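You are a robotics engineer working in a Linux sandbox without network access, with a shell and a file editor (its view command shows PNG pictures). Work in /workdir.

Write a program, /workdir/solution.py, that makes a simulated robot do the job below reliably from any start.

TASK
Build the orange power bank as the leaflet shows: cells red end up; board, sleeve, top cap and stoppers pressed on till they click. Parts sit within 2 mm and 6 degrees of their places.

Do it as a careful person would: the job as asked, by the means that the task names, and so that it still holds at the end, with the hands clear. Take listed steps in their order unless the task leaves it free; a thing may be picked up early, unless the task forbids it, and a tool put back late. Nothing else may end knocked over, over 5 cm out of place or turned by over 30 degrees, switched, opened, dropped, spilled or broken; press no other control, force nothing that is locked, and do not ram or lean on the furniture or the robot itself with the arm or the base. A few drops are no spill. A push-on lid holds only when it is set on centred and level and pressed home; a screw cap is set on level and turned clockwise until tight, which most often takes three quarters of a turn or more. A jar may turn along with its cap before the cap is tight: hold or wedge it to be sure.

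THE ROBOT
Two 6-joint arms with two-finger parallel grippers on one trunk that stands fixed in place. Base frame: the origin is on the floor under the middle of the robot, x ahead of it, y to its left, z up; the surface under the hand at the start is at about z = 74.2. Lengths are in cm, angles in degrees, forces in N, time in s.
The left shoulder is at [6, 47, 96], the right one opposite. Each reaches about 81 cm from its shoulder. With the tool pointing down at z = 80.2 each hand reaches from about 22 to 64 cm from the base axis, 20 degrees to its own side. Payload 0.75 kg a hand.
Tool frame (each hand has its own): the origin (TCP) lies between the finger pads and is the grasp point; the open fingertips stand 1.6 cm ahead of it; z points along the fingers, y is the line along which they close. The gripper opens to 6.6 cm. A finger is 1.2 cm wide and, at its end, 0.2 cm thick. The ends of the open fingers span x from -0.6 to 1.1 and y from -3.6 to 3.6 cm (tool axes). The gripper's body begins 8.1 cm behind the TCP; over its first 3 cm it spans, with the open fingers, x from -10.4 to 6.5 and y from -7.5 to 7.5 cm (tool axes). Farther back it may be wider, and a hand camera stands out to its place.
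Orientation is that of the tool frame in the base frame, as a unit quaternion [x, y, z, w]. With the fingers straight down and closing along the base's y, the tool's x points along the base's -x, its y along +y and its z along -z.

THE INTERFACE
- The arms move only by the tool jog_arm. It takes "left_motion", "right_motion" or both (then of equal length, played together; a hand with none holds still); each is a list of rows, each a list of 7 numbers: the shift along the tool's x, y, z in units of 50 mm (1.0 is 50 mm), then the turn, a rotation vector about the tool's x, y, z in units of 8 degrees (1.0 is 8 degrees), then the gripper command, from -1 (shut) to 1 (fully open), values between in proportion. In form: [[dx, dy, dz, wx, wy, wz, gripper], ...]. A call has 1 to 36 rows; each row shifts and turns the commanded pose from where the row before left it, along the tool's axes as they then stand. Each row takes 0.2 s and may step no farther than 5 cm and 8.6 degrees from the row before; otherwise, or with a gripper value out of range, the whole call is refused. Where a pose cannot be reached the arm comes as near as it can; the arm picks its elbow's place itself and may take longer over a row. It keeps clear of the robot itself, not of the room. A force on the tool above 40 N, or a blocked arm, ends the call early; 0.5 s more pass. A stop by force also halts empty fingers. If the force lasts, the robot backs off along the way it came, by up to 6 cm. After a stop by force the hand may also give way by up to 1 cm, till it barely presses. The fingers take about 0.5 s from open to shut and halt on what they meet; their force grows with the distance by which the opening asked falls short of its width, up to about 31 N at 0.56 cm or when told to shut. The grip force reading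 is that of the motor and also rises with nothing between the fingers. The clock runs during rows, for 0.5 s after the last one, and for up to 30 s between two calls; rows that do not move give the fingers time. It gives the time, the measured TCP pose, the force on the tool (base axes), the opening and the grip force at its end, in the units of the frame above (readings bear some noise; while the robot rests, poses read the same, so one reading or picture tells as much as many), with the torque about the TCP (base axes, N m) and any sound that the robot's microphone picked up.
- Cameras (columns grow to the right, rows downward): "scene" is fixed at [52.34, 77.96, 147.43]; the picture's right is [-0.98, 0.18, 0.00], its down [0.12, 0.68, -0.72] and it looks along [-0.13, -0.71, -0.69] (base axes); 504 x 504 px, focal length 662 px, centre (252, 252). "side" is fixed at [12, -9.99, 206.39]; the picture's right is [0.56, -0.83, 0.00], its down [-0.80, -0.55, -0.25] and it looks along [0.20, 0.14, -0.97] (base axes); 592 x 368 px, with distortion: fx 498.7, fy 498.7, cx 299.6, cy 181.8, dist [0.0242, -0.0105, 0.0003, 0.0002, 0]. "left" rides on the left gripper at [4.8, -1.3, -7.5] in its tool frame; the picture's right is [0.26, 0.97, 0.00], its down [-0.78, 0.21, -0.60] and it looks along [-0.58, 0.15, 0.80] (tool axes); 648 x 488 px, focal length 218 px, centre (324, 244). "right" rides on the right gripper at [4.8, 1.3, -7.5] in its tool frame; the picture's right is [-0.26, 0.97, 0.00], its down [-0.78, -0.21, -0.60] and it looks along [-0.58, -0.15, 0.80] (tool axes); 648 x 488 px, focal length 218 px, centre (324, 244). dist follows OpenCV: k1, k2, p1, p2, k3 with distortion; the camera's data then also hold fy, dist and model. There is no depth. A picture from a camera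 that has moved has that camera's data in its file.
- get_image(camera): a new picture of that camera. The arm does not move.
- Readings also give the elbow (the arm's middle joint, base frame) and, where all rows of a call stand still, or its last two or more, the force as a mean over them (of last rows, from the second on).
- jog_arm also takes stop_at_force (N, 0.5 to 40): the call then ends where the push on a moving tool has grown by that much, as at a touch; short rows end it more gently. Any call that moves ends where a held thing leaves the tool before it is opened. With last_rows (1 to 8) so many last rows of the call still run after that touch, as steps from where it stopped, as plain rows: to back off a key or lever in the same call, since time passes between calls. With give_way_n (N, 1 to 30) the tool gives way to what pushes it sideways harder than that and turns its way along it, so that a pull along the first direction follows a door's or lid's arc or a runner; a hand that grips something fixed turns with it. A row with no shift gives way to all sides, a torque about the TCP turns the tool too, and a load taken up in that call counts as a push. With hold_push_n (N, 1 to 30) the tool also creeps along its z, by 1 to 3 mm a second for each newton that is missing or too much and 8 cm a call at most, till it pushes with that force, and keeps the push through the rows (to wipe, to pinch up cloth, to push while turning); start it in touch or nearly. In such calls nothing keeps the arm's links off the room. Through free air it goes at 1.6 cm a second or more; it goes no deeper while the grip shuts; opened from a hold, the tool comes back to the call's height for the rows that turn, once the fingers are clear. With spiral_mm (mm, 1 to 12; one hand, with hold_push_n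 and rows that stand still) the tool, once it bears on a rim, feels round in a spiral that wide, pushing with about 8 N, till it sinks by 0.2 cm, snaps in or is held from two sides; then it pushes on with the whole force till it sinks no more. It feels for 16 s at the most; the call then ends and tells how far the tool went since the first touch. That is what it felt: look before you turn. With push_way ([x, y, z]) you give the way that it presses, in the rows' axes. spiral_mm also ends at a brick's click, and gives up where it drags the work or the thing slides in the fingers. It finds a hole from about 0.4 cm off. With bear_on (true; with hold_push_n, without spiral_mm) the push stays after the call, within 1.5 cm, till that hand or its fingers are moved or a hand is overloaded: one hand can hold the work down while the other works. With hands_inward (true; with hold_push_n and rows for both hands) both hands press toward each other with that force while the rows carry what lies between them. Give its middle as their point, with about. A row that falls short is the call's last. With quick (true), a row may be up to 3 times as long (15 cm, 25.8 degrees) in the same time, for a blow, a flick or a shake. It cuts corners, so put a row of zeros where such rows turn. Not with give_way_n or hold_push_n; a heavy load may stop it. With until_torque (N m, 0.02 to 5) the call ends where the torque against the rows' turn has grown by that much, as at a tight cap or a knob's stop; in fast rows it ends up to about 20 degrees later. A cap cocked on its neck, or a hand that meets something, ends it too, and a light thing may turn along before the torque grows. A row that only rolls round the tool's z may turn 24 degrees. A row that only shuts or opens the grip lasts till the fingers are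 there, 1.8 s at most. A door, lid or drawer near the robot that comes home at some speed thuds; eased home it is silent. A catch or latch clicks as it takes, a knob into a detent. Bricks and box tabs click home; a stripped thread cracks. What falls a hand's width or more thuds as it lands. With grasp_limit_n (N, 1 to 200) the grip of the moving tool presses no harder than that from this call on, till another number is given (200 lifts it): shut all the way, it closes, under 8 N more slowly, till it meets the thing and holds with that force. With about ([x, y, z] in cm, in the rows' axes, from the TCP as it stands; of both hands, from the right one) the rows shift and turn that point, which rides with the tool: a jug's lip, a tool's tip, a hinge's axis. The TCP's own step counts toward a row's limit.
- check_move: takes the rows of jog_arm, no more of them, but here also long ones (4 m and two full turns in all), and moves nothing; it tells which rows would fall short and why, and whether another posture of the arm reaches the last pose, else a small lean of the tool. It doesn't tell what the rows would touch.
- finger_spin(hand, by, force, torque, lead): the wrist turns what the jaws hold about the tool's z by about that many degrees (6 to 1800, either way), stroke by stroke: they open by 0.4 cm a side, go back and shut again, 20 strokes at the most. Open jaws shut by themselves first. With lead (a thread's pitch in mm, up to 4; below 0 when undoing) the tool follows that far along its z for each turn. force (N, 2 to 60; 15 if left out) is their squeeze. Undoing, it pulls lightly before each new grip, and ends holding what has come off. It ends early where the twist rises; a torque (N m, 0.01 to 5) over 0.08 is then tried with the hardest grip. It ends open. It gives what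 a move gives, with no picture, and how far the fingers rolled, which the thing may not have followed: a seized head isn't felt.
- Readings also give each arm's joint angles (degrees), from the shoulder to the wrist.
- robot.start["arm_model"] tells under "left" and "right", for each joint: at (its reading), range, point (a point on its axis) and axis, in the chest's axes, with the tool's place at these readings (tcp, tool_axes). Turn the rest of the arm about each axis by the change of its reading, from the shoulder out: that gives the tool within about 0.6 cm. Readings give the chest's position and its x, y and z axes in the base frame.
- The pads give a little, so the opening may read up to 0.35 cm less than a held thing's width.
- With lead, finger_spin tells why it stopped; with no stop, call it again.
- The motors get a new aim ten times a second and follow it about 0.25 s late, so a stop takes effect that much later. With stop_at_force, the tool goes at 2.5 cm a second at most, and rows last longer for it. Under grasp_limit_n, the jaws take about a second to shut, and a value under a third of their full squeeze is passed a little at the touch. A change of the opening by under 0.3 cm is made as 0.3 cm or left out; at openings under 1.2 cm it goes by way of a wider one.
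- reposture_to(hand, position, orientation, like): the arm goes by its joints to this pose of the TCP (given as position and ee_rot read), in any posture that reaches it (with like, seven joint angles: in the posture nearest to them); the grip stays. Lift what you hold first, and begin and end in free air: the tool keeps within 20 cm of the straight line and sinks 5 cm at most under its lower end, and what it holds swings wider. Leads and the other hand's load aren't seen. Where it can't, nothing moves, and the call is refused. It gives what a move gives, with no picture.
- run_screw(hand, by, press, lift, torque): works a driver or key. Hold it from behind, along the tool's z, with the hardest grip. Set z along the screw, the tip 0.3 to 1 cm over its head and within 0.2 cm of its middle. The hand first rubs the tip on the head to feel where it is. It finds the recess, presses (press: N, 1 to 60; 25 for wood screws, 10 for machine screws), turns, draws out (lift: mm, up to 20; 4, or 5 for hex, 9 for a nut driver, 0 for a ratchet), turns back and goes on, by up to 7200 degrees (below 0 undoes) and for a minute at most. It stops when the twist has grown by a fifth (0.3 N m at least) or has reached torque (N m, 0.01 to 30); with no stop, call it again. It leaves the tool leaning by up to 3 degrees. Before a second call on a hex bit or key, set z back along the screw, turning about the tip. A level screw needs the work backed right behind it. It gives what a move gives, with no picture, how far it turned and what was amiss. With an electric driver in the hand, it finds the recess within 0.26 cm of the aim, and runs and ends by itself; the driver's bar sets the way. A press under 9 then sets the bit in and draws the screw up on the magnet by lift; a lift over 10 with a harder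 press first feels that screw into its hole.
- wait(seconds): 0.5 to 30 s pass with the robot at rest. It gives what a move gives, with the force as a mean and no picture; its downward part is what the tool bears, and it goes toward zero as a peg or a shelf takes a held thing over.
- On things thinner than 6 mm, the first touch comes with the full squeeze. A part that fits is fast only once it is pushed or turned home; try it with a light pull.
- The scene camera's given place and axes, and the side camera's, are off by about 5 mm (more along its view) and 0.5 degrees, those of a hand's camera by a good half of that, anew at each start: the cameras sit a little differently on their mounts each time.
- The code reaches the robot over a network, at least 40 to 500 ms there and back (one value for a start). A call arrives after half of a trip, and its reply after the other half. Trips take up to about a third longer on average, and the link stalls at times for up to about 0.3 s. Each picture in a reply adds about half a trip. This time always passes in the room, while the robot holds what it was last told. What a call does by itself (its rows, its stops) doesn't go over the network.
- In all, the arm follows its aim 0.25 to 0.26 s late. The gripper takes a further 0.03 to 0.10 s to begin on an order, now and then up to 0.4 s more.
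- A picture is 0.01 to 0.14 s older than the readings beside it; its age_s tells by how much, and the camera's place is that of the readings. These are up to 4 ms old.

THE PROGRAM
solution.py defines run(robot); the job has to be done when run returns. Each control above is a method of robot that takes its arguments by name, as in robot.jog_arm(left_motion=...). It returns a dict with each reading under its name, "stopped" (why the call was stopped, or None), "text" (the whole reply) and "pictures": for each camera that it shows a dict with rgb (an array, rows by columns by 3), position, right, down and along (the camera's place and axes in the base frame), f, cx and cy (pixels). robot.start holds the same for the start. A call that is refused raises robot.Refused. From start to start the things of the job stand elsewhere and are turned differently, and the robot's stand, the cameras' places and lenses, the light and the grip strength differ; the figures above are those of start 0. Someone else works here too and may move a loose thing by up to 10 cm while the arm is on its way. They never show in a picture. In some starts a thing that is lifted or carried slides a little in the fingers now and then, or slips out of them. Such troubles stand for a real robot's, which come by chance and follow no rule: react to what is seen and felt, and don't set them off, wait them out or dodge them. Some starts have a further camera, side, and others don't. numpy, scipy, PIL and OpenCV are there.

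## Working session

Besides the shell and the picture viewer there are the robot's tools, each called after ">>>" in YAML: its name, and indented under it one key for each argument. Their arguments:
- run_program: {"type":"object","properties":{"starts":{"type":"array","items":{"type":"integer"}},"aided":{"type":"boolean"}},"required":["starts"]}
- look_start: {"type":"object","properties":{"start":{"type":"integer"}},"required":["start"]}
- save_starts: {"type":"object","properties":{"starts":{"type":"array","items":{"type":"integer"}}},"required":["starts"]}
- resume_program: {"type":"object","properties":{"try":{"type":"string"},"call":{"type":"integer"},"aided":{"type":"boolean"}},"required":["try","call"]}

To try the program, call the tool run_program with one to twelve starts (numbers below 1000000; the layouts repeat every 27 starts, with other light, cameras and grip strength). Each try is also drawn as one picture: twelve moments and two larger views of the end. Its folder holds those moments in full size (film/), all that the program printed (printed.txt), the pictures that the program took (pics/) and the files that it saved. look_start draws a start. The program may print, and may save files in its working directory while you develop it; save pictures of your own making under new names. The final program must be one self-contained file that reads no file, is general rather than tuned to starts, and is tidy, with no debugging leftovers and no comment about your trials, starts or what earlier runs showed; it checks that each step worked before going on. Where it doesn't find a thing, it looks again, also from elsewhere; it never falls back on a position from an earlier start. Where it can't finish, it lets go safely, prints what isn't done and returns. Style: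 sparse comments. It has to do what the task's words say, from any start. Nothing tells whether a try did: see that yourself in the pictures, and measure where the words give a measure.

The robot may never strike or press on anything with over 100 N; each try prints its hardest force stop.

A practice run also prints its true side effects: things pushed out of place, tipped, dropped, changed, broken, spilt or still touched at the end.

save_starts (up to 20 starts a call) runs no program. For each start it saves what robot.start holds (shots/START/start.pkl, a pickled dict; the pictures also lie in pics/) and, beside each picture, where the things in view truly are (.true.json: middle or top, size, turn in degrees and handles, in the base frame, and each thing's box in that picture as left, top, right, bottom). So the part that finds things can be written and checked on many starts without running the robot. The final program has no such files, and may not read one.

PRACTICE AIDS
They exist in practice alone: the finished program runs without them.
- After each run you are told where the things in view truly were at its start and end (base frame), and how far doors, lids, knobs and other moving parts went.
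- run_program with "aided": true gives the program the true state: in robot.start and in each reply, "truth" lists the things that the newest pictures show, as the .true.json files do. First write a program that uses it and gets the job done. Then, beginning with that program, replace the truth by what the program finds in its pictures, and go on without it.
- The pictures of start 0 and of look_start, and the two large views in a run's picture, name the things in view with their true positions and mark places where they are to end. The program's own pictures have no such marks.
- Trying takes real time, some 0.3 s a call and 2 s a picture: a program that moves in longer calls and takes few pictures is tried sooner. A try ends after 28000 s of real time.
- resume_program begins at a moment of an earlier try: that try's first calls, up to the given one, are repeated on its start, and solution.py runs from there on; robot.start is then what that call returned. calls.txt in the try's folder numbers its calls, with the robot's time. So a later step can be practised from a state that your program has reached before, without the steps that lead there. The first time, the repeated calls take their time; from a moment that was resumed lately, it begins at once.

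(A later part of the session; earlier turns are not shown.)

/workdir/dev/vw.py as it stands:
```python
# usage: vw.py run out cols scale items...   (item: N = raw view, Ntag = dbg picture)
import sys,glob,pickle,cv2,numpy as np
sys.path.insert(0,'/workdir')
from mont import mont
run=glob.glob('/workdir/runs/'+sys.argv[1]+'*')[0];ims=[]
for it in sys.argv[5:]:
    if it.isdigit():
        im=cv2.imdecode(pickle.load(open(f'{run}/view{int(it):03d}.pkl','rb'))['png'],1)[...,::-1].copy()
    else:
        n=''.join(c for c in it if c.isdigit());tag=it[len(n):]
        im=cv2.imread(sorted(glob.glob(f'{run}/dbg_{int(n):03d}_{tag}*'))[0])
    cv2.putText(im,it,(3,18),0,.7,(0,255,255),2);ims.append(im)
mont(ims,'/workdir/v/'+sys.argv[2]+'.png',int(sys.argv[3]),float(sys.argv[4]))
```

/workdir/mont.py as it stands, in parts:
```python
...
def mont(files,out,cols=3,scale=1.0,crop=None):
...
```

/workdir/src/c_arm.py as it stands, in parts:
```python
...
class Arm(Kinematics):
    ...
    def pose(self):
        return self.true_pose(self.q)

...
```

```bash
cd /workdir; cat /tmp/p2.txt | cut -c1-260; cat > lg <<'EOF'
#!/bin/bash
# lg run from [lines]
sed -n "/$2/,\$p" runs/$1/log.txt | grep -vE "there\?|^ \[|inspect1" | sed -E 's/ bias.*//; s/; the commanded pose.*//' | cut -c1-${W:-150} | head -${3:-40}
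EOF
chmod +x lg; echo --14; ./lg 027_start14 "done 7 "; echo --15; ./lg 027_start15 "done 7 "; echo --2; ./lg 027_start2 "done 7 "; echo --0; ./lg 027_start0 "done 1 "
```

```text
2 0 47s ce1/0 ce2/6 ce2/6 ce2/12 ce5/12 cel:L10/l42/s0 ce4/12 fr3/6 boa:L19/l24/s-30 bo2/0 sle:L13/l45/s0 sl4/0 ca6/0 st3/0 st6/12
2 1 105s ce1/0 ce2/6 ce2/6 ce2/12 ce5/12 cel:L9/l42/s0 ce4/12 fr3/6 boa:L19/l24/s-30 bo2/0 sle:L33/l32/s0~ sle:L33/l32/s0~ sle:L33/l32/s0~ sle:L33/l32/s0~ sle:L33/l32/s0~ sle:L33/l32/s0~ FAILED loop sleeve
21 0 89s car:L3/l6/s0 ce1/0 ce2/6 ce1/0 ce2/6 ce4/12 ce7/24 fr4/6 boa:L7/l24/s0 bo2/0 sle:L12/l45/s0 sl4/0 ca6/0 st5/6 sto:R58/l42/s20~ sto:L31/l0/s0~ sto:L12/l48/s0 st3/0
21 1 102s car:L3/l6/s0 ce1/0 ce2/6 ce1/0 ce2/6 ce4/12 ce7/24 fr4/6 boa:L7/l24/s0 bo2/0 sle:L34/l32/s0~ sle:L11/l45/s0 sl4/0 ca6/0 st5/6 sto:R61/l36/s30~ sto:L31/l0/s0~ sto:L29/l0/s0~ sto:L29/l0/s0~ sto:L29/l0/s0~ sto:L29/l0/s0~ FAILED loop stopper 2
7 0 104s ce1/0 ce2/0 ce2/0 ce2/0 ce5/6 ce5/12 fr3/0 bo2/0 sle:L12/l45/s0 sl4/0 ca6/0 st4/0 sto:L39/l30/s0~ st17/48
7 1 88s ce1/0 ce2/0 ce2/0 ce2/0 ce5/6 ce5/12 fr3/0 bo2/0 sle:L32/l32/s0~ sle:L11/l45/s0 sl4/0 ca6/0 st4/0 sto:L39/l30/s0~ sto:L29/l0/s0~ st16/48
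6 0 49s ce1/0 ce2/0 ce2/0 ce2/6 ce5/18 cel:L11/l30/s0 ce4/12 fr4/6 bo6/18 sle:L46/l45/s-10~ sle:L13/l38/s0 sl4/0 ca6/0 st3/0 sto:L16/l24/s-20 st3/0
6 1 49s ce1/0 ce2/0 ce2/0 ce2/6 ce5/18 cel:L30/l6/s0~ cel:L9/l42/s0 ce4/12 fr4/6 bo6/18 sle:R24/l45/s0 sl4/6 ca6/0 st3/0 sto:L16/l24/s-20 st3/0
15 0 52s ce1/0 ce1/0 ce2/0 ce2/6 ce4/12 ce5/18 fra:L5/l6/s0 fr3/0 bo2/0 sle:R58/l32/s30~ sle:L41/l32/s20~ sle:L11/l45/s0 sl4/0 cap:L6/l24/s0 ca6/0 st3/0 st3/0
15 1 51s ce1/0 ce1/0 ce2/0 ce2/6 ce4/12 ce5/18 fra:L5/l6/s0 fr3/0 bo2/0 sle:L45/l32/s30~ sle:L11/l38/s0 sl4/0 cap:L6/l24/s0 ca6/0 st3/0 st3/0
22 0 82s car:L3/l6/s0 ce1/0 ce2/6 ce1/0 ce2/6 ce4/6 ce5/12 fra:R32/l36/s30 fr3/6 bo3/6 sle:L34/l32/s0~ sle:L11/l45/s0 sl4/0 ca6/0 sto:L6/l24/s0 st3/0 st11/30
22 1 83s car:L3/l6/s0 ce1/0 ce2/6 ce1/0 ce2/6 ce4/6 ce5/12 fra:R32/l36/s30 fr3/6 bo3/6 sle:L14/l32/s0 sl4/0 ca6/0 sto:L6/l24/s0 st3/0 st11/30
--14
#### done 7 call 202 t 359.1
== contact frame 3.2 [52.62 19.37 74.18] lean 0 4.7 0.0
  see frame #52 [-1.11 -0.68 -0.  ] [ 0.  -0.   0.2] 0.16 192
!!  contact frame the frame is not where it was
   at call 204
--15
#### done 7 call 223 t 402.3
== restage frame left 12.5 [19.85 -1.1  74.17] -> [38.9  19.25 74.2 ] [0. 0. 1.] lean 12 skew 0
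  see frame #56 [-0.02  0.02  0.  ] [ 0.2  0.1 -0. ] 0.85 192
  grip [ 0.16  0.04 -0.04] [-0.13  0.2   0.08] 4.58 32.2
  held frame #57 [-0.04  0.02 -0.09] [ 0.5  1.2 -0.2] 0.70 174
  put [38.9  19.25 74.2 ] [0. 0. 1.]
  held frame #58 [ 0.05 -0.11 -0.93] [-14.7 -16.4   1.1] 0.84 175
!!  contact frame the way is out of reach
   at call 243
--2
#### done 7 call 272 t 485.9
== contact frame 2.8 [33.28 27.04 74.2 ] lean 6 4.7 0.0
  see frame #60 [ 0.05 -0.03  0.04] [ 0.3 -0.1  0. ] 0.89 192
  grip [ 0.08 -0.03  0.19] [0.27 0.39 0.05] 4.6 32.9
  held frame #61 [-0.02  0.04 -0.05] [ 0.9 -0.4  0.2] 0.75 173
   TEXT stopped in row 14 (left hand): the held thing left the tool
!!  contact frame the arm was stopped on its way
   at call 283
--0
#### done 1 call 42 t 104.8
== cell 1 1.8 [55.64 19.98 74.19] lean 12 1.8 0.0
  see cell #20 [-0.    0.03 -0.  ] [0.1 0.1 0. ] 0.83 101
  grip [-0.02  0.05 -0.04] [-0.26 -0.02  0.17] 1.69 30.9
  held cell #21 [-0.04 -0.01 -0.02] [-0.2  0.5 -0. ] 0.86 75
  held cell #22 [-0.07  0.08  0.15] [-0.1  0.1 -0.1] 0.90 74
  stack stack #22 [ 0.   -0.04  0.01] [-0. -0.  0.] 0.83 151
  above [ 0.08 -0.    0.08]
  enter [ 0.14 -0.01  0.51] [-6.4 13.4  3.5]
  held cell #23 [-0.04  0.06  0.07] [ 0.5  0.1 -0.1] 0.91 73
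  stack stack #23 [-0.02  0.03 -0.  ] [-0. -0.  0.] 0.85 149
  above [ 0.01 -0.02 -0.07]
  enter [ 0.03 -0.03 -0.03] [-6.5 12.5 -0.1]
  lower [ 0.09 -0.06  0.15] [ 0.9 -0.6  6. ]
  held cell #24 [-0.04  0.05 -0.04] [ 1.2  1.1 -0. ] 0.92 54
  seen [-0.05  0.02  0.11  1.66  1.33  0.2 ]
  stack stack #25 [ 0.14 -0.17 -0.  ] [-0.  -0.  -0.5] 0.83 145
  placed cell #25 [-0.07  0.09  0.01] [ 0.9  1.1 -1.6] 0.78 84
#### done 2 call 74 t 159.0
== cell 2 4.9 [55.87 26.09 74.2 ] lean 18 1.8 0.0
  see cell #26 [-0.    0.02 -0.  ] [0.2 0.1 0. ] 0.87 108
  grip [-0.03  0.16 -0.02] [-0.11  0.1   0.33] 1.69 30.4
  held cell #27 [-0.01 -0.01  0.  ] [-0.2  0.2  0.1] 0.92 78
  held cell #28 [0.06 0.15 0.16] [ 0.4 -0.  -0. ] 0.34 78
!!  cell 2 the cell is not seen in the fingers
   at call 86
```

```bash
cd /workdir; for s in 14 10 15 0 2 7; do echo --$s; grep -E "^(!!|   TEXT|== restage|####)" runs/027_start$s/log.txt | grep -v "heard: snap" | sed -E 's/; the commanded pose.*//; s/#### done ([0-9]+) call ([0-9]+).*/d\1@\2/' | cut -c1-130 | awk '/^d[0-9]/{printf "%s ", $0; next} {print "\n" $0}' | grep -v '^$' | head -24; echo; done
```

```text
--14
d1@29 
   TEXT stopped in row 5 (left hand): the held thing left the tool
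!!  cell 1 the cell did not come up with the hand
d2@72 d3@95 d4@118 d5@142 d6@169 d7@202 
!!  contact frame the frame is not where it was

--10
== restage carrier left 14.2 [57.03 21.58 74.21] -> [51.95 15.65 74.2 ] [0. 0. 1.] lean 0 skew 0
d1@50 d2@71 d3@94 
!!  cell 3 the cell does not go in
!!  cell 3 the fingers missed the cell

--15
d1@29 d2@56 d3@79 d4@106 d5@131 d6@154 
!!  cell 6 the cell is not seen in the fingers
d7@223 
== restage frame left 12.5 [19.85 -1.1  74.17] -> [38.9  19.25 74.2 ] [0. 0. 1.] lean 12 skew 0
!!  contact frame the way is out of reach

--0
== restage carrier left 13.2 [32.25 -4.76 74.2 ] -> [33.5 34.4 74.2] [0. 0. 1.] lean 6 skew 0
!!  carrier the carrier is not where it was
d1@42 d2@74 
!!  cell 2 the cell is not seen in the fingers

--2
d1@29 d2@51 d3@75 d4@110 d5@145 d6@180 
== restage cell left 13.8 [49.38 47.26 75.1 ] -> [43.4   7.25 74.2 ] [0. 0. 1.] lean 42 skew 0
   TEXT the left forearm leant on something, up to 14 N
   TEXT the left forearm leant on something, up to 8 N
   TEXT the left forearm leant on something, up to 12 N
   TEXT the left forearm leant on something, up to 15 N
   TEXT the left forearm leant on something, up to 12 N
   TEXT the left forearm leant on something, up to 16 N
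   TEXT the left forearm leant on something, up to 16 N
   TEXT the left forearm leant on something, up to 14 N
   TEXT the left forearm leant on something, up to 6 N
   TEXT stopped in row 6 (left hand): the held thing left the tool
!!  cell 6 the arm was stopped on its way
d7@272 
   TEXT stopped in row 14 (left hand): the held thing left the tool
!!  contact frame the arm was stopped on its way

--7
d1@29 d2@51 d3@73 d4@97 d5@118 d6@139 d7@171 d8@192 d9@223 
== restage sleeve left 13.9 [48.18 -2.46 76.79] -> [40.55 12.2  74.2 ] [0. 0. 1.] lean 38 skew 0
d10@274 
!!  top cap the cap does not go in
d11@389 d12@437 
== restage stopper left 45.8 [58.75  5.99 74.43] -> [41.13 13.86 74.7 ] [-1.  0.  0.] lean 40 skew -10
d13@531 
```

```bash
cd /workdir; echo --10; ./lg 027_start10 "== restage" 8; ./lg 027_start10 "done 3 " 50;  echo --0; ./lg 027_start0 "restage" 12; echo --2;  ./lg 027_start2 "restage" 30 | grep -v leant
```

```text
--10
== restage carrier left 14.2 [57.03 21.58 74.21] -> [51.95 15.65 74.2 ] [0. 0. 1.] lean 0 skew 0
  see carrier #15 [-0.02 -0.06  0.09] [-0.4  0.3 -0. ] 0.90 189
  grip [ 0.28 -0.1   0.26] [0.15 0.44 0.08] 4.56 31.7
  held carrier #16 [0.02 0.07 0.12] [0.6 0.2 0.2] 0.84 163
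  put [51.95 15.65 74.2 ] [0. 0. 1.]
  held carrier #17 [-0.01  0.01  0.02] [0.3 0.3 0. ] 0.80 163
  see carrier #18 [-0.04 -0.01  0.08] [-0.1 -0.1  0. ] 0.83 188
#### done 1 call 50 t 94.0
#### done 3 call 94 t 163.9
== cell 3 1.7 [55.41 37.55 74.21] lean 6 1.8 0.0
  see cell #29 [ 0.04 -0.02  0.02] [-0.  0. -0.] 0.73 95
  grip [ 0.03 -0.06  0.04] [-0.21  0.08  0.23] 1.71 31.7
  held cell #30 [-0.06  0.05  0.05] [ 0.8  0.3 -0. ] 0.81 72
  held cell #31 [-0.07  0.04  0.06] [ 0.4  0.7 -0.1] 0.68 72
  stack stack #31 [ 0.04 -0.04  0.01] [ 0.  -0.  -0.1] 0.69 141
  above [ 0.04 -0.02 -0.03]
  enter [-0.05  0.06  0.28] [-8.   3.8  3.5]
  held cell #32 [-0.05  0.03  0.07] [-0.   0.4 -0.1] 0.69 72
  stack stack #32 [-0.   -0.02  0.01] [ 0.  -0.   0.1] 0.67 142
  above [-0.01 -0.01 -0.11]
  enter [ 0.19 -0.2   0.58] [-10.5   7.1   6.4]
  held cell #33 [-0.07  0.06  0.1 ] [ 0.4  0.6 -0.1] 0.71 72
  stack stack #33 [0.03 0.   0.01] [ 0.  -0.  -0.1] 0.71 143
  above [ 0.03 -0.07  0.23]
  enter [ 0.15 -0.15  0.67] [-10.5   6.6   6. ]
  held cell #34 [-0.02 -0.01 -0.02] [ 0.1  0.7 -0.1] 0.66 72
  stack stack #34 [ 0.06 -0.03  0.01] [ 0.  -0.   0.3] 0.69 137
  above [-0.04  0.04  0.02]
  enter [-0.22  0.07 -0.09] [-7.8  4.6  1. ]
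  lower [-0.22 -0.06  0.17] [-0.3  0.3  7.1]
  held cell #35 [-0.1   0.06  0.11] [ 0.5  0.7 -0.1] 0.78 56
  seen [-0.34  0.2   0.28  0.79  1.26  0.03]
  stack stack #36 [-0.01 -0.05  0.01] [ 0.  -0.  -0.1] 0.64 284
  placed cell #36 [-0.24  0.1   0.3 ] [-0.3  0.6 -0.9] 0.66 82
   push 6 [-5.4  3.3 16.5] [-0.03  0.03 -0.03] 0.62 0
  pushed 0.35 [ 3.9 -3.3  0.8] 0
  stack stack #37 [ 0.04 -0.02  0.01] [ 0.  -0.   0.1] 0.62 288
  placed cell #37 [-0.21  0.05  0.4 ] [-0.5  0.7  0.1] 0.65 72
   push 6 [ 1.1 -1.2 16.8] [ 0.    0.01 -0.01] 0.63 0
   push 12 [ 1.6 -0.9 21.8] [-0.01  0.01 -0.03] 0.61 0
   push 18 [ 2.8 -2.  29.6] [-0.06  0.06 -0.05] 0.59 0
  pushed 0.37 [0.1 1.5 3.3] 0
  stack stack #38 [ 0.05 -0.04  0.01] [ 0.  -0.   0.2] 0.63 290
  placed cell #38 [-0.25  0.12  0.5 ] [ 0.8  1.3 -0.2] 0.71 75
== cell 3 1.8 [49.79 16.2  75.18] lean 6 1.8 0.0
  see cell #39 [-0.23  0.12  0.01] [-0.   0.3 -0. ] 0.70 80
  grip [ 0.06 -0.01 -0.04] [ 0.05  0.07 -0.16] 1.69 31.8
  held cell #40 [-0.09  0.04  0.11] [ 0.  -0.9 -0.1] 0.71 67
  held cell #41 [-0.02  0.02  0.05] [-0.  -0.1 -0.1] 0.66 67
  stack stack #41 [-0.03  0.05  0.01] [ 0.  -0.   0.2] 0.68 139
  above [ 0.22 -0.23  0.43]
  enter [ 0.56 -0.48  1.14] [-9.4  5.5  9.5]
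  held cell #42 [-0.21  0.16  0.07] [ 3.2  4.2 -0.1] 0.74 71
  stack stack #42 [ 0.1  -0.05  0.01] [ 0. -0. -0.] 0.66 134
  above [-0.02 -0.03  0.  ]
  enter [-0.14  0.04  0.14] [-7.2  5.7  2.3]
  lower [ 0.08 -0.09  0.61] [-5.4  3.7  9.5]
  held cell #43 [-0.13  0.14 -0.14] [ 3.7  4.2 -0.1] 0.76 61
--0
== restage carrier left 13.2 [32.25 -4.76 74.2 ] -> [33.5 34.4 74.2] [0. 0. 1.] lean 6 skew 0
  see carrier #15 [1.37 1.34 0.  ] [0.1 0.1 0.8] 0.11 188
!!  carrier the carrier is not where it was
   at call 31
     hint carrier [37.12 -6.78 75.41] [0. 0. 1.] 0.84 714
#### done 1 call 42 t 104.8
== cell 1 1.8 [55.64 19.98 74.19] lean 12 1.8 0.0
  see cell #20 [-0.    0.03 -0.  ] [0.1 0.1 0. ] 0.83 101
  grip [-0.02  0.05 -0.04] [-0.26 -0.02  0.17] 1.69 30.9
  held cell #21 [-0.04 -0.01 -0.02] [-0.2  0.5 -0. ] 0.86 75
  held cell #22 [-0.07  0.08  0.15] [-0.1  0.1 -0.1] 0.90 74
  stack stack #22 [ 0.   -0.04  0.01] [-0. -0.  0.] 0.83 151
--2
== restage cell left 13.8 [49.38 47.26 75.1 ] -> [43.4   7.25 74.2 ] [0. 0. 1.] lean 42 skew 0
  see cell #42 [-0.01  0.18 -0.02] [-0.2  0.   0.7] 0.81 104
  grip [ 0.09 -0.15  0.03] [ 0.1   0.16 -0.15] 1.69 32.7
  held cell #43 [-0.02  0.02 -0.06] [ 0.   0.  -0.3] 0.90 51
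  put [43.4   7.25 74.2 ] [0. 0. 1.]
  held cell #44 [ 0.02 -0.   -0.04] [0.1 0.1 0. ] 0.80 51
  see cell #45 [-0.01 -0.02 -0.  ] [ 0. -0. -0.] 0.83 99
== cell 6 4.5 [43.51  7.17 74.2 ] lean 6 1.8 0.0
  see cell #46 [-0.02  0.04  0.  ] [0.1 0.1 0. ] 0.76 93
  grip [-0.16  0.02  0.07] [ 0.21  0.1  -0.08] 1.69 33.3
  held cell #47 [0.01 0.04 0.02] [ 0.6 -0.9  0. ] 0.80 66
   TEXT stopped in row 6 (left hand): the held thing left the tool
!!  cell 6 the arm was stopped on its way
   at call 213
     hint cell [46.8   9.76 77.36] [-0.01 -0.    1.  ] 0.75 381
== cell 6 4.5 [46.78  9.76 74.11] lean 6 1.8 0.0
  see cell #53 [-0.01 -0.02  0.01] [ 0.1 -0.2 -0. ] 0.77 91
  grip [-0.09 -0.05  0.1 ] [ 0.33  0.2  -0.04] 1.69 32.6
  held cell #54 [-0.02  0.08  0.09] [ 0.7 -1.  -0.1] 0.79 64
  held cell #55 [ 0. -0. -0.] [-0.  -0.  -0.1] 0.76 63
  stack stack #55 [ 0.03 -0.02  0.02] [ 0.   0.  -0.6] 0.62 401
```

```bash
cd /workdir; echo --15; ./lg 027_start15 "done 6 " 16;  echo --7; ./lg 027_start7 "done 10 " 48; python dev/vw.py 027_start0 a 3 0.7 27 28 28held; python dev/vw.py 027_start15 b 4 0.62 57 58 58held 57held;python -c "
from mont import *
mont(['v/a.png','v/b.png'],'v/a.png',1)"
```

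```text
--15
#### done 6 call 154 t 284.2
== cell 6 5.2 [40.88 -3.69 74.2 ] lean 18 1.8 0.0
  see cell #40 [-0.04  0.04  0.01] [ 0.1  0.1 -0. ] 0.61 108
  grip [ 0.01 -0.04  0.01] [ 0.38 -0.04 -0.19] 1.7 31.9
  held cell #41 [-0.05 -0.02 -0.01] [-0.2  1.1 -0. ] 0.58 80
  held cell #42 [-0.15  0.05  0.04] [-0.3  3.5 -0.2] 0.44 68
!!  cell 6 the cell is not seen in the fingers
   at call 164
  held cell #43 [-0.16  0.04  0.03] [-0.1  3.2 -0.2] 0.43 64
  put [43.4  17.75 74.2 ] [0. 0. 1.]
  held cell #48 [ 0.21 -0.02  1.23] [ 0.8 -1.  -0.1] 0.56 74
  see cell #49 [-0.07 -0.03 -0.01] [ 0.1  0.1 -0. ] 0.79 108
== cell 6 4.2 [43.29 17.64 74.19] lean 12 1.8 0.0
  see cell #50 [ 0.03 -0.    0.01] [-0.1  0.  -0. ] 0.79 67
  grip [-0.01 -0.06  0.11] [ 0.02  0.24 -0.31] 1.7 31.7
  held cell #51 [ 0.01  0.04 -0.03] [ 0.7 -0.3 -0. ] 0.67 50
--7
#### done 10 call 274 t 518.7
== top cap 5.8 [55.81 35.29 74.21] lean 0 5.2 0.0
  see cap #65 [-0.04 -0.01  0.03] [ 0.1 -0.1 -0. ] 0.87 100
  grip [-0.14 -0.   -0.13] [-0.38  0.18  0.  ] 5.07 32.5
  held cap #66 [-0.01 -0.04 -0.05] [ 0.1 -0.1 -0.1] 0.87 87
  held cap #67 [ 0.    0.01 -0.  ] [-0.4 -0.   0. ] 0.90 87
  stack stack #67 [0.01 0.02 0.  ] [-0.  -0.  -0.1] 0.84 28
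  above [-0.    0.02  0.05]
  enter [ 0.07 -0.05  0.26] [-6.1  3.2  9.5]
  held cap #68 [0.   0.   0.01] [-0.1  0.1 -0. ] 0.91 87
  stack stack #68 [ 0.04 -0.06  0.  ] [-0.  -0.  -0.1] 0.88 29
  above [-0.05  0.07  0.03]
  enter [ 0.09 -0.02  0.28] [-8.9  3.5 11.8]
  held cap #69 [-0.01 -0.03 -0.02] [ 0.1 -0.3  0.1] 0.89 87
  stack stack #69 [0.13 0.08 0.  ] [-0. -0. -3.] 0.75 30
  above [ 0.02 -0.01 -0.  ]
  enter [ 0.33 -0.15  0.52] [-5.5  2.5 12.2]
  held cap #70 [0.01 0.03 0.05] [ 2.3 -1.1  0.1] 0.92 87
  stack stack #70 [-0.06 -0.08  0.  ] [-0. -0.  3.] 0.84 27
  above [-0.   -0.01 -0.07]
  enter [ 0.13 -0.04  0.32] [-6.4  2.2  8. ]
  held cap #71 [-0.01 -0.03 -0.02] [ 0.1 -0.2  0. ] 0.86 87
  stack stack #71 [-0.    0.07 -0.  ] [-0.   0.  -2.8] 0.75 43
  above [-0.08  0.05 -0.03]
  enter [ 0.1  -0.01  0.56] [-9.8  4.1 15.6]
!!  top cap the cap does not go in
   at call 328
  held cap #72 [0.01 0.03 0.03] [ 0.2  0.1 -0.1] 0.85 87
  put [40.55 13.7  74.2 ] [0. 0. 1.]
  held cap #77 [-0.06  0.06 -0.55] [-1.2 -0.8 -0.1] 0.85 88
  see cap #78 [-0.04  0.03  0.  ] [ 0.2  0.1 -0.1] 0.84 100
== top cap 5.5 [40.52 13.74 74.2 ] lean 0 5.2 0.0
  see cap #79 [0.03 0.01 0.  ] [ 0.1 -0.   0.1] 0.84 99
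  grip [-0.05  0.02 -0.07] [0.06 0.15 0.1 ] 5.07 32.4
  held cap #80 [-0.01  0.02 -0.02] [-0.   0.2 -0.1] 0.85 87
  held cap #81 [-0.01 -0.01 -0.01] [ 0.2 -0.1  0.1] 0.88 87
  stack stack #81 [ 0.05 -0.13 -0.  ] [ 0.  -0.   2.4] 0.95 40
  above [ 0.01  0.01 -0.  ]
  enter [ 0.14 -0.05  0.25] [-6.8  3.5  9.9]
  lower [-0.02  0.16  0.18] [-0.5  1.4 17. ]
  held cap #82 [ 0.  0. -0.] [-0.   0.1 -0. ] 0.98 87
  seen [ 0.15 -0.03  0.18  0.19  0.17  0.13]
   push 6 [-3.5  1.8 20.8] [ 0.01 -0.02 -0.03] 0.45 2
   push 12 [-6.   1.7 25.1] [ 0.03 -0.04 -0.07] 0.41 2
   push 15 [-1.9  1.5 26.5] [ 0.04 -0.04 -0.07] 0.41 2
  placed cap #83 [ 0.11 -0.03  0.02] [1.2 0.2 0. ] 0.93 100
   push 6 [-0.9  0.8  7.1] [0.01 0.   0.01] 0.63 2
   push 12 [-0.2  0.3 10.2] [ 0.01  0.01 -0.03] 0.60 2
```

View /workdir/v/a.png

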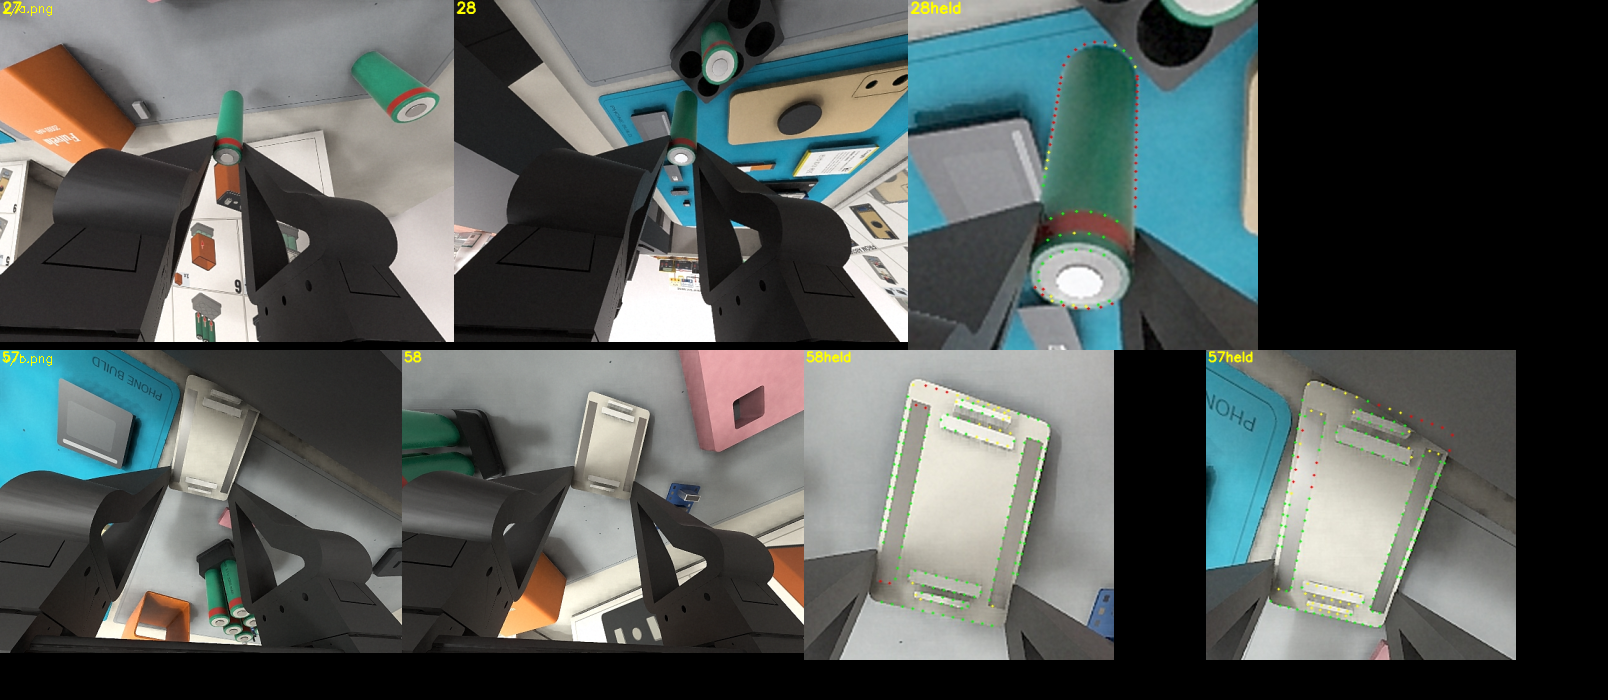

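```bash
cd /workdir && wc -l src/*.py && cat src/a_geom.py src/b_kin.py src/c_arm.py
```

```text
   126 src/a_geom.py
   104 src/b_kin.py
   148 src/c_arm.py
   231 src/d_shapes.py
   214 src/e_vision.py
   162 src/f_calib.py
   242 src/g_plan.py
   182 src/h_hand.py
   295 src/i_table.py
   358 src/j_task.py
  2062 total
"""Builds the orange power bank with a soft, roughly calibrated two-arm robot.

Lengths are in cm, angles in radians unless a name says otherwise; poses are 4x4 matrices.
"""
import collections
import contextlib
import copy
import functools
import itertools

import cv2
import numpy as np
from scipy.ndimage import gaussian_filter1d
from scipy.optimize import least_squares
from scipy.spatial.distance import cdist
from scipy.spatial.transform import Rotation

DEG = np.pi / 180
MAT_Z = 74.2


class Failed(Exception):
    """A step did not work."""


class NoWay(Failed):
    """The hand has not moved, for want of room."""


# ---------------------------------------------------------------- geometry

def turn(axis, angle):
    """Pose(s) that turn about the x, y or z axis (0, 1, 2)."""
    angle = np.asarray(angle, float)
    T = np.tile(np.eye(4), angle.shape + (1, 1))
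    i, j = (axis + 1) % 3, (axis + 2) % 3
    T[..., i, i] = T[..., j, j] = np.cos(angle)
    T[..., j, i] = np.sin(angle)
    T[..., i, j] = -np.sin(angle)
    return T


def shift(x=0.0, y=0.0, z=0.0):
    v = np.stack(np.broadcast_arrays(x, y, z), -1)
    T = np.tile(np.eye(4), v.shape[:-1] + (1, 1))
    T[..., :3, 3] = v
    return T


def make_pose(position, rotation):
    T = shift(*np.moveaxis(np.asarray(position, float), -1, 0))
    T[..., :3, :3] = rotation
    return T


def twist(v):
    """Pose(s) from a shift and a rotation vector."""
    v = np.asarray(v, float)
    R = Rotation.from_rotvec(v[..., 3:].reshape(-1, 3)).as_matrix()
    return make_pose(v[..., :3], R.reshape(v.shape[:-1] + (3, 3)))


def untwist(T):
    w = Rotation.from_matrix(T[..., :3, :3].reshape(-1, 3, 3)).as_rotvec()
    return np.concatenate([T[..., :3, 3], w.reshape(T.shape[:-2] + (3,))], -1)


def inv(T):
    R = np.swapaxes(T[..., :3, :3], -1, -2)
    return make_pose(-(R @ T[..., :3, 3:])[..., 0], R)


def apply(T, points):
    return np.asarray(points, float) @ np.swapaxes(T[..., :3, :3], -1, -2) + T[..., None, :3, 3]


def pos(T):
    return T[..., :3, 3]


def yaw_of(T):
    return np.arctan2(T[..., 1, 0], T[..., 0, 0])


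def norm(v):
    return np.sqrt(np.einsum("...k,...k->...", v, v))


def unit(v):
    return v / np.maximum(norm(v), 1e-9)[..., None]


def placed(x, y, z, yaw=0.0):
    return shift(x, y, z) @ turn(2, yaw)


def raised(T, height):
    return shift(z=height) @ T


def gap(A, B):
    """Shift and rotation vector, in the base axes, that lead from pose A to pose B."""
    return untwist(make_pose(pos(B) - pos(A), B[..., :3, :3] @ np.swapaxes(A[..., :3, :3], -1, -2)))


def blend(A, B, t):
    d = np.multiply.outer(t, gap(A, B))
    return make_pose(pos(A) + d[..., :3], twist(d)[..., :3, :3] @ A[:3, :3])


def grid(*axes):
    return np.stack(np.meshgrid(*axes, indexing="ij"), -1).reshape(-1, len(axes))


def span(half, step):
    return np.arange(-round(half / step), round(half / step) + 1) * step


DOWN = turn(1, np.pi)
def note(*a):  #DBG
    with open("log.txt", "a") as f: print(*a, file=f)  #DBG
def trace(arm, reply):  #DBG
    odd = [l for l in reply["text"].splitlines() if not l.startswith(("left_", "right_", "t:", "chest"))]  #DBG
    odd = [l for l in odd if l.strip() not in ("done", "") and "force on the tool changed" not in l and "joints allow" not in l and "stops so far" not in l]  #DBG
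    if odd: note("   TEXT", " | ".join(odd)[:300])  #DBG
    arm.grip_force = reply[arm.side + "_gripper_force"]  #DBG
from a_geom import *  #DEV


# ---------------------------------------------------------------- kinematics

JOINTS = [0, 1, 3, 4, 5, 6]
STAND, LINKS, PLACE = slice(18, 21), slice(21, 23), [0, 18, 19, 20, 23, 24]


class Kinematics:
    """One arm: its nominal model, and the errors between its readings and its true place."""

    def __init__(self, start, side):
        model = start["arm_model"][side]
        points = np.array(model["point"])[JOINTS]
        axes = np.array(model["axis"])[JOINTS]
        at = np.array(model["at"])[JOINTS] * DEG
        self.limits = np.array(model["range"])[JOINTS] * DEG
        self.sense = np.sign(axes[0, 2])
        self.shoulder = points[1] + np.round(start["chest position"], 1)
        upper = points[2] - points[1]
        self.crank = np.arctan2(np.cross(axes[1], [0, 0, 1]) @ upper, upper[2]) - at[1]
        self.links = norm(np.array([upper, points[4] - points[2]]))
        self.hand = norm(model["tcp"] - points[4])
        self.trim = np.eye(4)
        tool = Rotation.from_matrix(np.array(model["tool_axes"]).T).as_matrix()
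        self.trim[:3, :3] = self.fk(at)[:3, :3].T @ tool
        s = self.sense
        axes = [[-0.2560 * s, -0.7757, -0.5768], [0.9667, -0.2054 * s, -0.1527 * s], [0, -0.5968, 0.8024]]
        self.nominal_mount = make_pose([4.825, 1.285 * s, -7.428], Rotation.from_matrix(axes).as_matrix())
        self.set_errors(np.zeros(len(ERROR_SPREAD)))

    def frames(self, q, stretch=0):
        q, links = np.asarray(q, float), self.links + stretch
        base = shift(*self.shoulder) @ turn(2, self.sense * q[..., 0])
        upper = base @ turn(1, q[..., 1] + self.crank)
        elbow = upper @ shift(z=links[0]) @ turn(1, q[..., 2] - self.crank)
        fore = elbow @ shift(z=links[1]) @ turn(2, self.sense * q[..., 3])
        wrist = fore @ turn(1, q[..., 4])
        tool = wrist @ turn(2, self.sense * q[..., 5]) @ shift(z=self.hand) @ self.trim
        return base, upper, elbow, fore, wrist, tool

    def fk(self, q, stretch=0):
        return self.frames(q, stretch)[-1]

    def jacobian(self, q):
        frames = self.frames(q)
        axes = np.stack([F[..., :3, k] * (self.sense if k == 2 else 1)
                         for F, k in zip(frames, (2, 1, 1, 2, 1, 2))], -2)
        levers = np.stack([pos(frames[-1]) - pos(F) for F in frames], -2)
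        return np.swapaxes(np.concatenate([np.cross(axes, levers), axes], -1), -1, -2)

    def ik(self, T, stretch=0):
        """Joint angles with the elbow up; NaN where the pose is out of reach."""
        T = T @ inv(self.trim)
        upper, fore = self.links + stretch
        d = pos(T) - self.hand * T[..., :3, 2] - self.shoulder
        azimuth = np.arctan2(d[..., 1], d[..., 0])
        c = (norm(d) ** 2 - upper ** 2 - fore ** 2) / (2 * upper * fore)
        bend = np.where(np.abs(c) <= 1, np.arccos(np.clip(c, -1, 1)), np.nan)
        lean = (np.arctan2(norm(d[..., :2]), d[..., 2])
                - np.arctan2(fore * np.sin(bend), upper + fore * np.cos(bend)))
        M = np.swapaxes(turn(2, azimuth) @ turn(1, lean + bend), -1, -2) @ T
        return np.stack([self.sense * azimuth, lean - self.crank, bend + self.crank,
                         self.sense * np.arctan2(M[..., 1, 2], M[..., 0, 2]),
                         np.arccos(np.clip(M[..., 2, 2], -1, 1)),
                         self.sense * np.arctan2(M[..., 2, 1], -M[..., 2, 0])], -1)

    def gravity(self, q):
        """Rough torques (N m) of the arm's own weight on its joints."""
        _, upper, elbow, _, wrist, tool = self.frames(q)
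        J = self.jacobian(q)
        masses = ((2, 8.0, (pos(upper) + pos(elbow)) / 2), (3, 7.0, (pos(elbow) + pos(wrist)) / 2),
                  (6, 8.0, pos(tool @ shift(-1.2, 0, -12))))
        torque = np.zeros(np.shape(q))
        for joints, weight, centre in masses:
            lever = (centre - pos(tool))[..., None]
            rise = J[..., 2, :] + J[..., 3, :] * lever[..., 1, :] - J[..., 4, :] * lever[..., 0, :]
            torque[..., :joints] -= weight * rise[..., :joints] / 100
        return torque

    def set_errors(self, errors):
        self.errors = errors
        self.mount = shift(*errors[12:15]) @ self.nominal_mount @ twist(np.r_[0, 0, 0, errors[15:18]])
        self.stand = shift(*self.shoulder) @ twist(np.r_[errors[23:], errors[STAND], 0]) @ shift(*-self.shoulder)

    def slack(self, q):
        return self.errors[:6] + self.errors[6:12] * self.gravity(q)

    def true_pose(self, q):
        return self.stand @ self.fk(q + self.slack(q), self.errors[LINKS])

    def readings_for(self, T):
        q = self.ik(inv(self.stand) @ T, self.errors[LINKS])
        return q - self.slack(q - self.errors[:6])


ERROR_SPREAD = np.concatenate([
    np.array([0.7, 0.7, 0.7, 2.5, 2.5, 2.5]) * DEG,      # joint offsets
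    np.array([0.001, 0.04, 0.06, 0.2, 0.3, 0.001]) * DEG,  # joint give per N m
    [0.2, 0.2, 0.2], np.array([0.3, 0.3, 0.3]) * DEG,      # the camera on its mount
    [0.4, 0.7 * DEG, 0.7 * DEG],                           # height and tilt of the shoulder
    [0.15, 0.15],                                          # lengths of the links
    [0.4, 0.4]])                                           # place of the shoulder
from b_kin import *  #DEV


# ---------------------------------------------------------------- one arm and its gripper

ROW_UNITS = np.array([5, 5, 5, 8 * DEG, 8 * DEG, 8 * DEG])
WIDE = 6.6
FRICTION_BAND = np.array([0.14, 0.20, 0.42, 0.12, 0.20, 0.12]) * DEG
STIFFNESS = np.array([280, 280, 230, 110, 110, 60])  # N m per radian


class Arm(Kinematics):
    """Moves one hand to true poses, making up for the friction in its joints."""

    def __init__(self, robot, side):
        super().__init__(robot.start, side)
        self.robot, self.side = robot, side
        self.grip = WIDE
        self.clicks = 0
        self.note(robot.start)
        self.way, self.bias = np.eye(6)[1], np.zeros((2, 6))
        self.aim = self.fk(self.q + self.lag(self.q, self.way))

    def note(self, reply):
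        side = self.side
        q = np.array(reply[side + "_joint angles"])[JOINTS] * DEG
        read = make_pose(reply[side + "_position"], Rotation.from_quat(reply[side + "_ee_rot"]).as_matrix())
        trust = 1 / np.array([0.02] * 3 + [0.05 * DEG] * 3 + [0.035 * DEG] * 6)
        A = np.vstack([self.jacobian(q), np.eye(6)]) * trust[:, None]
        self.q = q + np.linalg.lstsq(A, np.r_[gap(self.fk(q), read), np.zeros(6)] * trust, rcond=None)[0]
        self.opening = reply[side + "_opening"]
        self.force = np.array(reply[side + "_force"])
        self.clicks += any(line.startswith("heard") and ("snap" in line or "click" in line)
                           for line in reply["text"].splitlines())
        trace(self, reply)  #DBG

    @property
    def pose(self):
        return self.true_pose(self.q)

    def lag(self, q, way):
        """How far the order has to lead each joint when it moves that way."""
        lag = FRICTION_BAND * way + self.bias[1] * (1 + way) / 2 + self.bias[0] * (1 - way) / 2
        lag[1] += ((way[1] - 1) * abs(self.gravity(q)[1]) * 0.09 - 0.5) * DEG
        return lag

    def send(self, orders, rest=0, **options):
        """Plays joint orders as rows. Tells whether all of them ran."""
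        if not np.isfinite(orders).all():
            raise Failed("the way is out of reach")
        rows = []
        for goal in self.fk(orders):
            size = np.abs(gap(self.aim, goal))
            count = int(max(norm(size[:3]) / 4.8, norm(size[3:]) / (8.4 * DEG))) + 1
            for T in blend(self.aim, goal, np.arange(1, count + 1) / count):
                rows.append(np.round(untwist(inv(self.aim) @ T) / ROW_UNITS, 3))
                self.aim = self.aim @ twist(rows[-1] * ROW_UNITS)
        rows = [[*map(float, row), 2 * self.grip / WIDE - 1] for row in rows + [np.zeros(6)] * rest]
        for first in range(0, len(rows), 36):
            reply = self.robot.jog_arm(**{self.side + "_motion": rows[first:first + 36]}, **options)
            self.note(reply)
            if reply["stopped"]:
                self.aim, self.way = self.fk(self.q), np.zeros(6)
                return False
            if "out of reach" in reply["text"]:
                self.aim = self.fk(self.q + self.lag(self.q, self.way))
                return False
        return True

    def follow(self, path, learn=0.3, **options):
        """Leads the joints along a path of readings; those that are to stay keep their orders."""
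        if not np.isfinite(path).all():
            raise Failed("the way is out of reach")
        moving = np.abs(np.array(path) - self.q).max(0) > 0.02 * DEG
        orders, kept, last = [], self.ik(self.aim), self.q
        for q in path:
            self.way = np.clip(self.way + moving * (q - last) / (0.03 * DEG), -1, 1)
            orders.append(np.where(moving, q + self.lag(q, self.way), kept))
            last = q
        if not self.send(np.array(orders), **options):
            return False
        miss = learn * moving * np.clip(last - self.q, -0.4 * DEG, 0.4 * DEG) * [1, 1, 1, 0.5, 0.5, 0.5]
        self.bias = np.clip(self.bias + miss * np.where([self.way < 0, self.way > 0], 1, 0.3), -0.8 * DEG, 0.8 * DEG)
        return True

    def straight(self, A, B, step):
        """Readings along the straight way from one pose to another, with a gentle start."""
        d = gap(A, B)
        count = int(max(norm(d[:3]) / step, norm(d[3:]) / (step * 3 * DEG))) + 1
        t = np.arange(1, count + 1) / count
        return self.readings_for(blend(A, B, np.r_[min(0.2 / count, 0.05), t] if count > 1 else t))

    def sweep(self, start, end, step):
        """Readings from one posture to another, with a gentle start and end."""
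        poses = self.fk(np.linspace(start, end, 9))
        d = gap(poses[:-1], poses[1:])
        count = int(max(norm(d[:, :3]).sum() / step, norm(d[:, 3:]).sum() / (7 * DEG))) + 1
        t = np.cumsum(np.r_[0.4, np.ones(count), 0.4])
        return start + np.outer(t / t[-1], end - start)

    def line(self, goal, step=1.0, **options):
        return self.follow(self.straight(self.pose, goal, step), rest=1, **options)

    def place_of(self, point):
        return apply(self.pose, point)[0]

    def levered(self, q, point, place):
        """Readings that bring a point of the tool to a place with the wrist left as it is."""
        q = q.copy()
        for _ in range(2):
            T, J = self.true_pose(q), self.jacobian(q)
            here = apply(T, point)[0]
            q[:3] += np.linalg.solve(J[:3, :3] + np.cross(J[3:, :3].T, here - pos(T)).T, place - here)
        return q

    def nudge(self, point, place, learn=0.5):
        """A small step by the big joints alone, as the wrist's joints stick and jump."""
        q = self.levered(self.q, point, place)
        if abs(q[0] - self.q[0]) < 0.06 * DEG:
            q[0] = self.q[0]
        if not self.follow([q], learn, rest=1):
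            raise Failed("the hand met something")
        return self.place_of(point) - place

    def poised(self, goal, point, offset):
        """The pose from which a nudge, against the offset, leads to the goal."""
        return self.true_pose(self.levered(self.readings_for(goal), point, apply(goal, point)[0] + offset))

    def press(self, point, floor, most, enough):
        """Pushes straight down at a point of the tool, harder step by step, and no deeper than a floor."""
        order, idle = self.ik(self.aim), self.force[2]
        J, start, push = self.jacobian(self.q), self.place_of(point), 0.0
        lever = J[2] + np.cross(J[3:].T, start - pos(self.pose))[:, 2]
        while not enough() and self.force[2] - min(idle, 0) < most - 1.5 and push < 2 * most:
            moved = self.place_of(point) - start
            if norm(moved[:2]) > 0.5 or start[2] + moved[2] < floor:
                break
            push += np.clip(most - self.force[2], 2, 6)
            if not self.send(np.array([order - push * lever / 100 / STIFFNESS]), rest=1):
                return enough()
            note("   push %.0f" % push, self.force, self.place_of(point) - start, "%.2f" % (self.place_of(point)[2] - floor), self.clicks)  #DBG
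        self.way *= 0
        self.send(np.array([self.q + self.lag(self.q, self.way)]))
        return enough()

        self.grip = float(np.clip(opening, 0, WIDE))
        self.send(np.zeros((0, 6)), rest=2)
```

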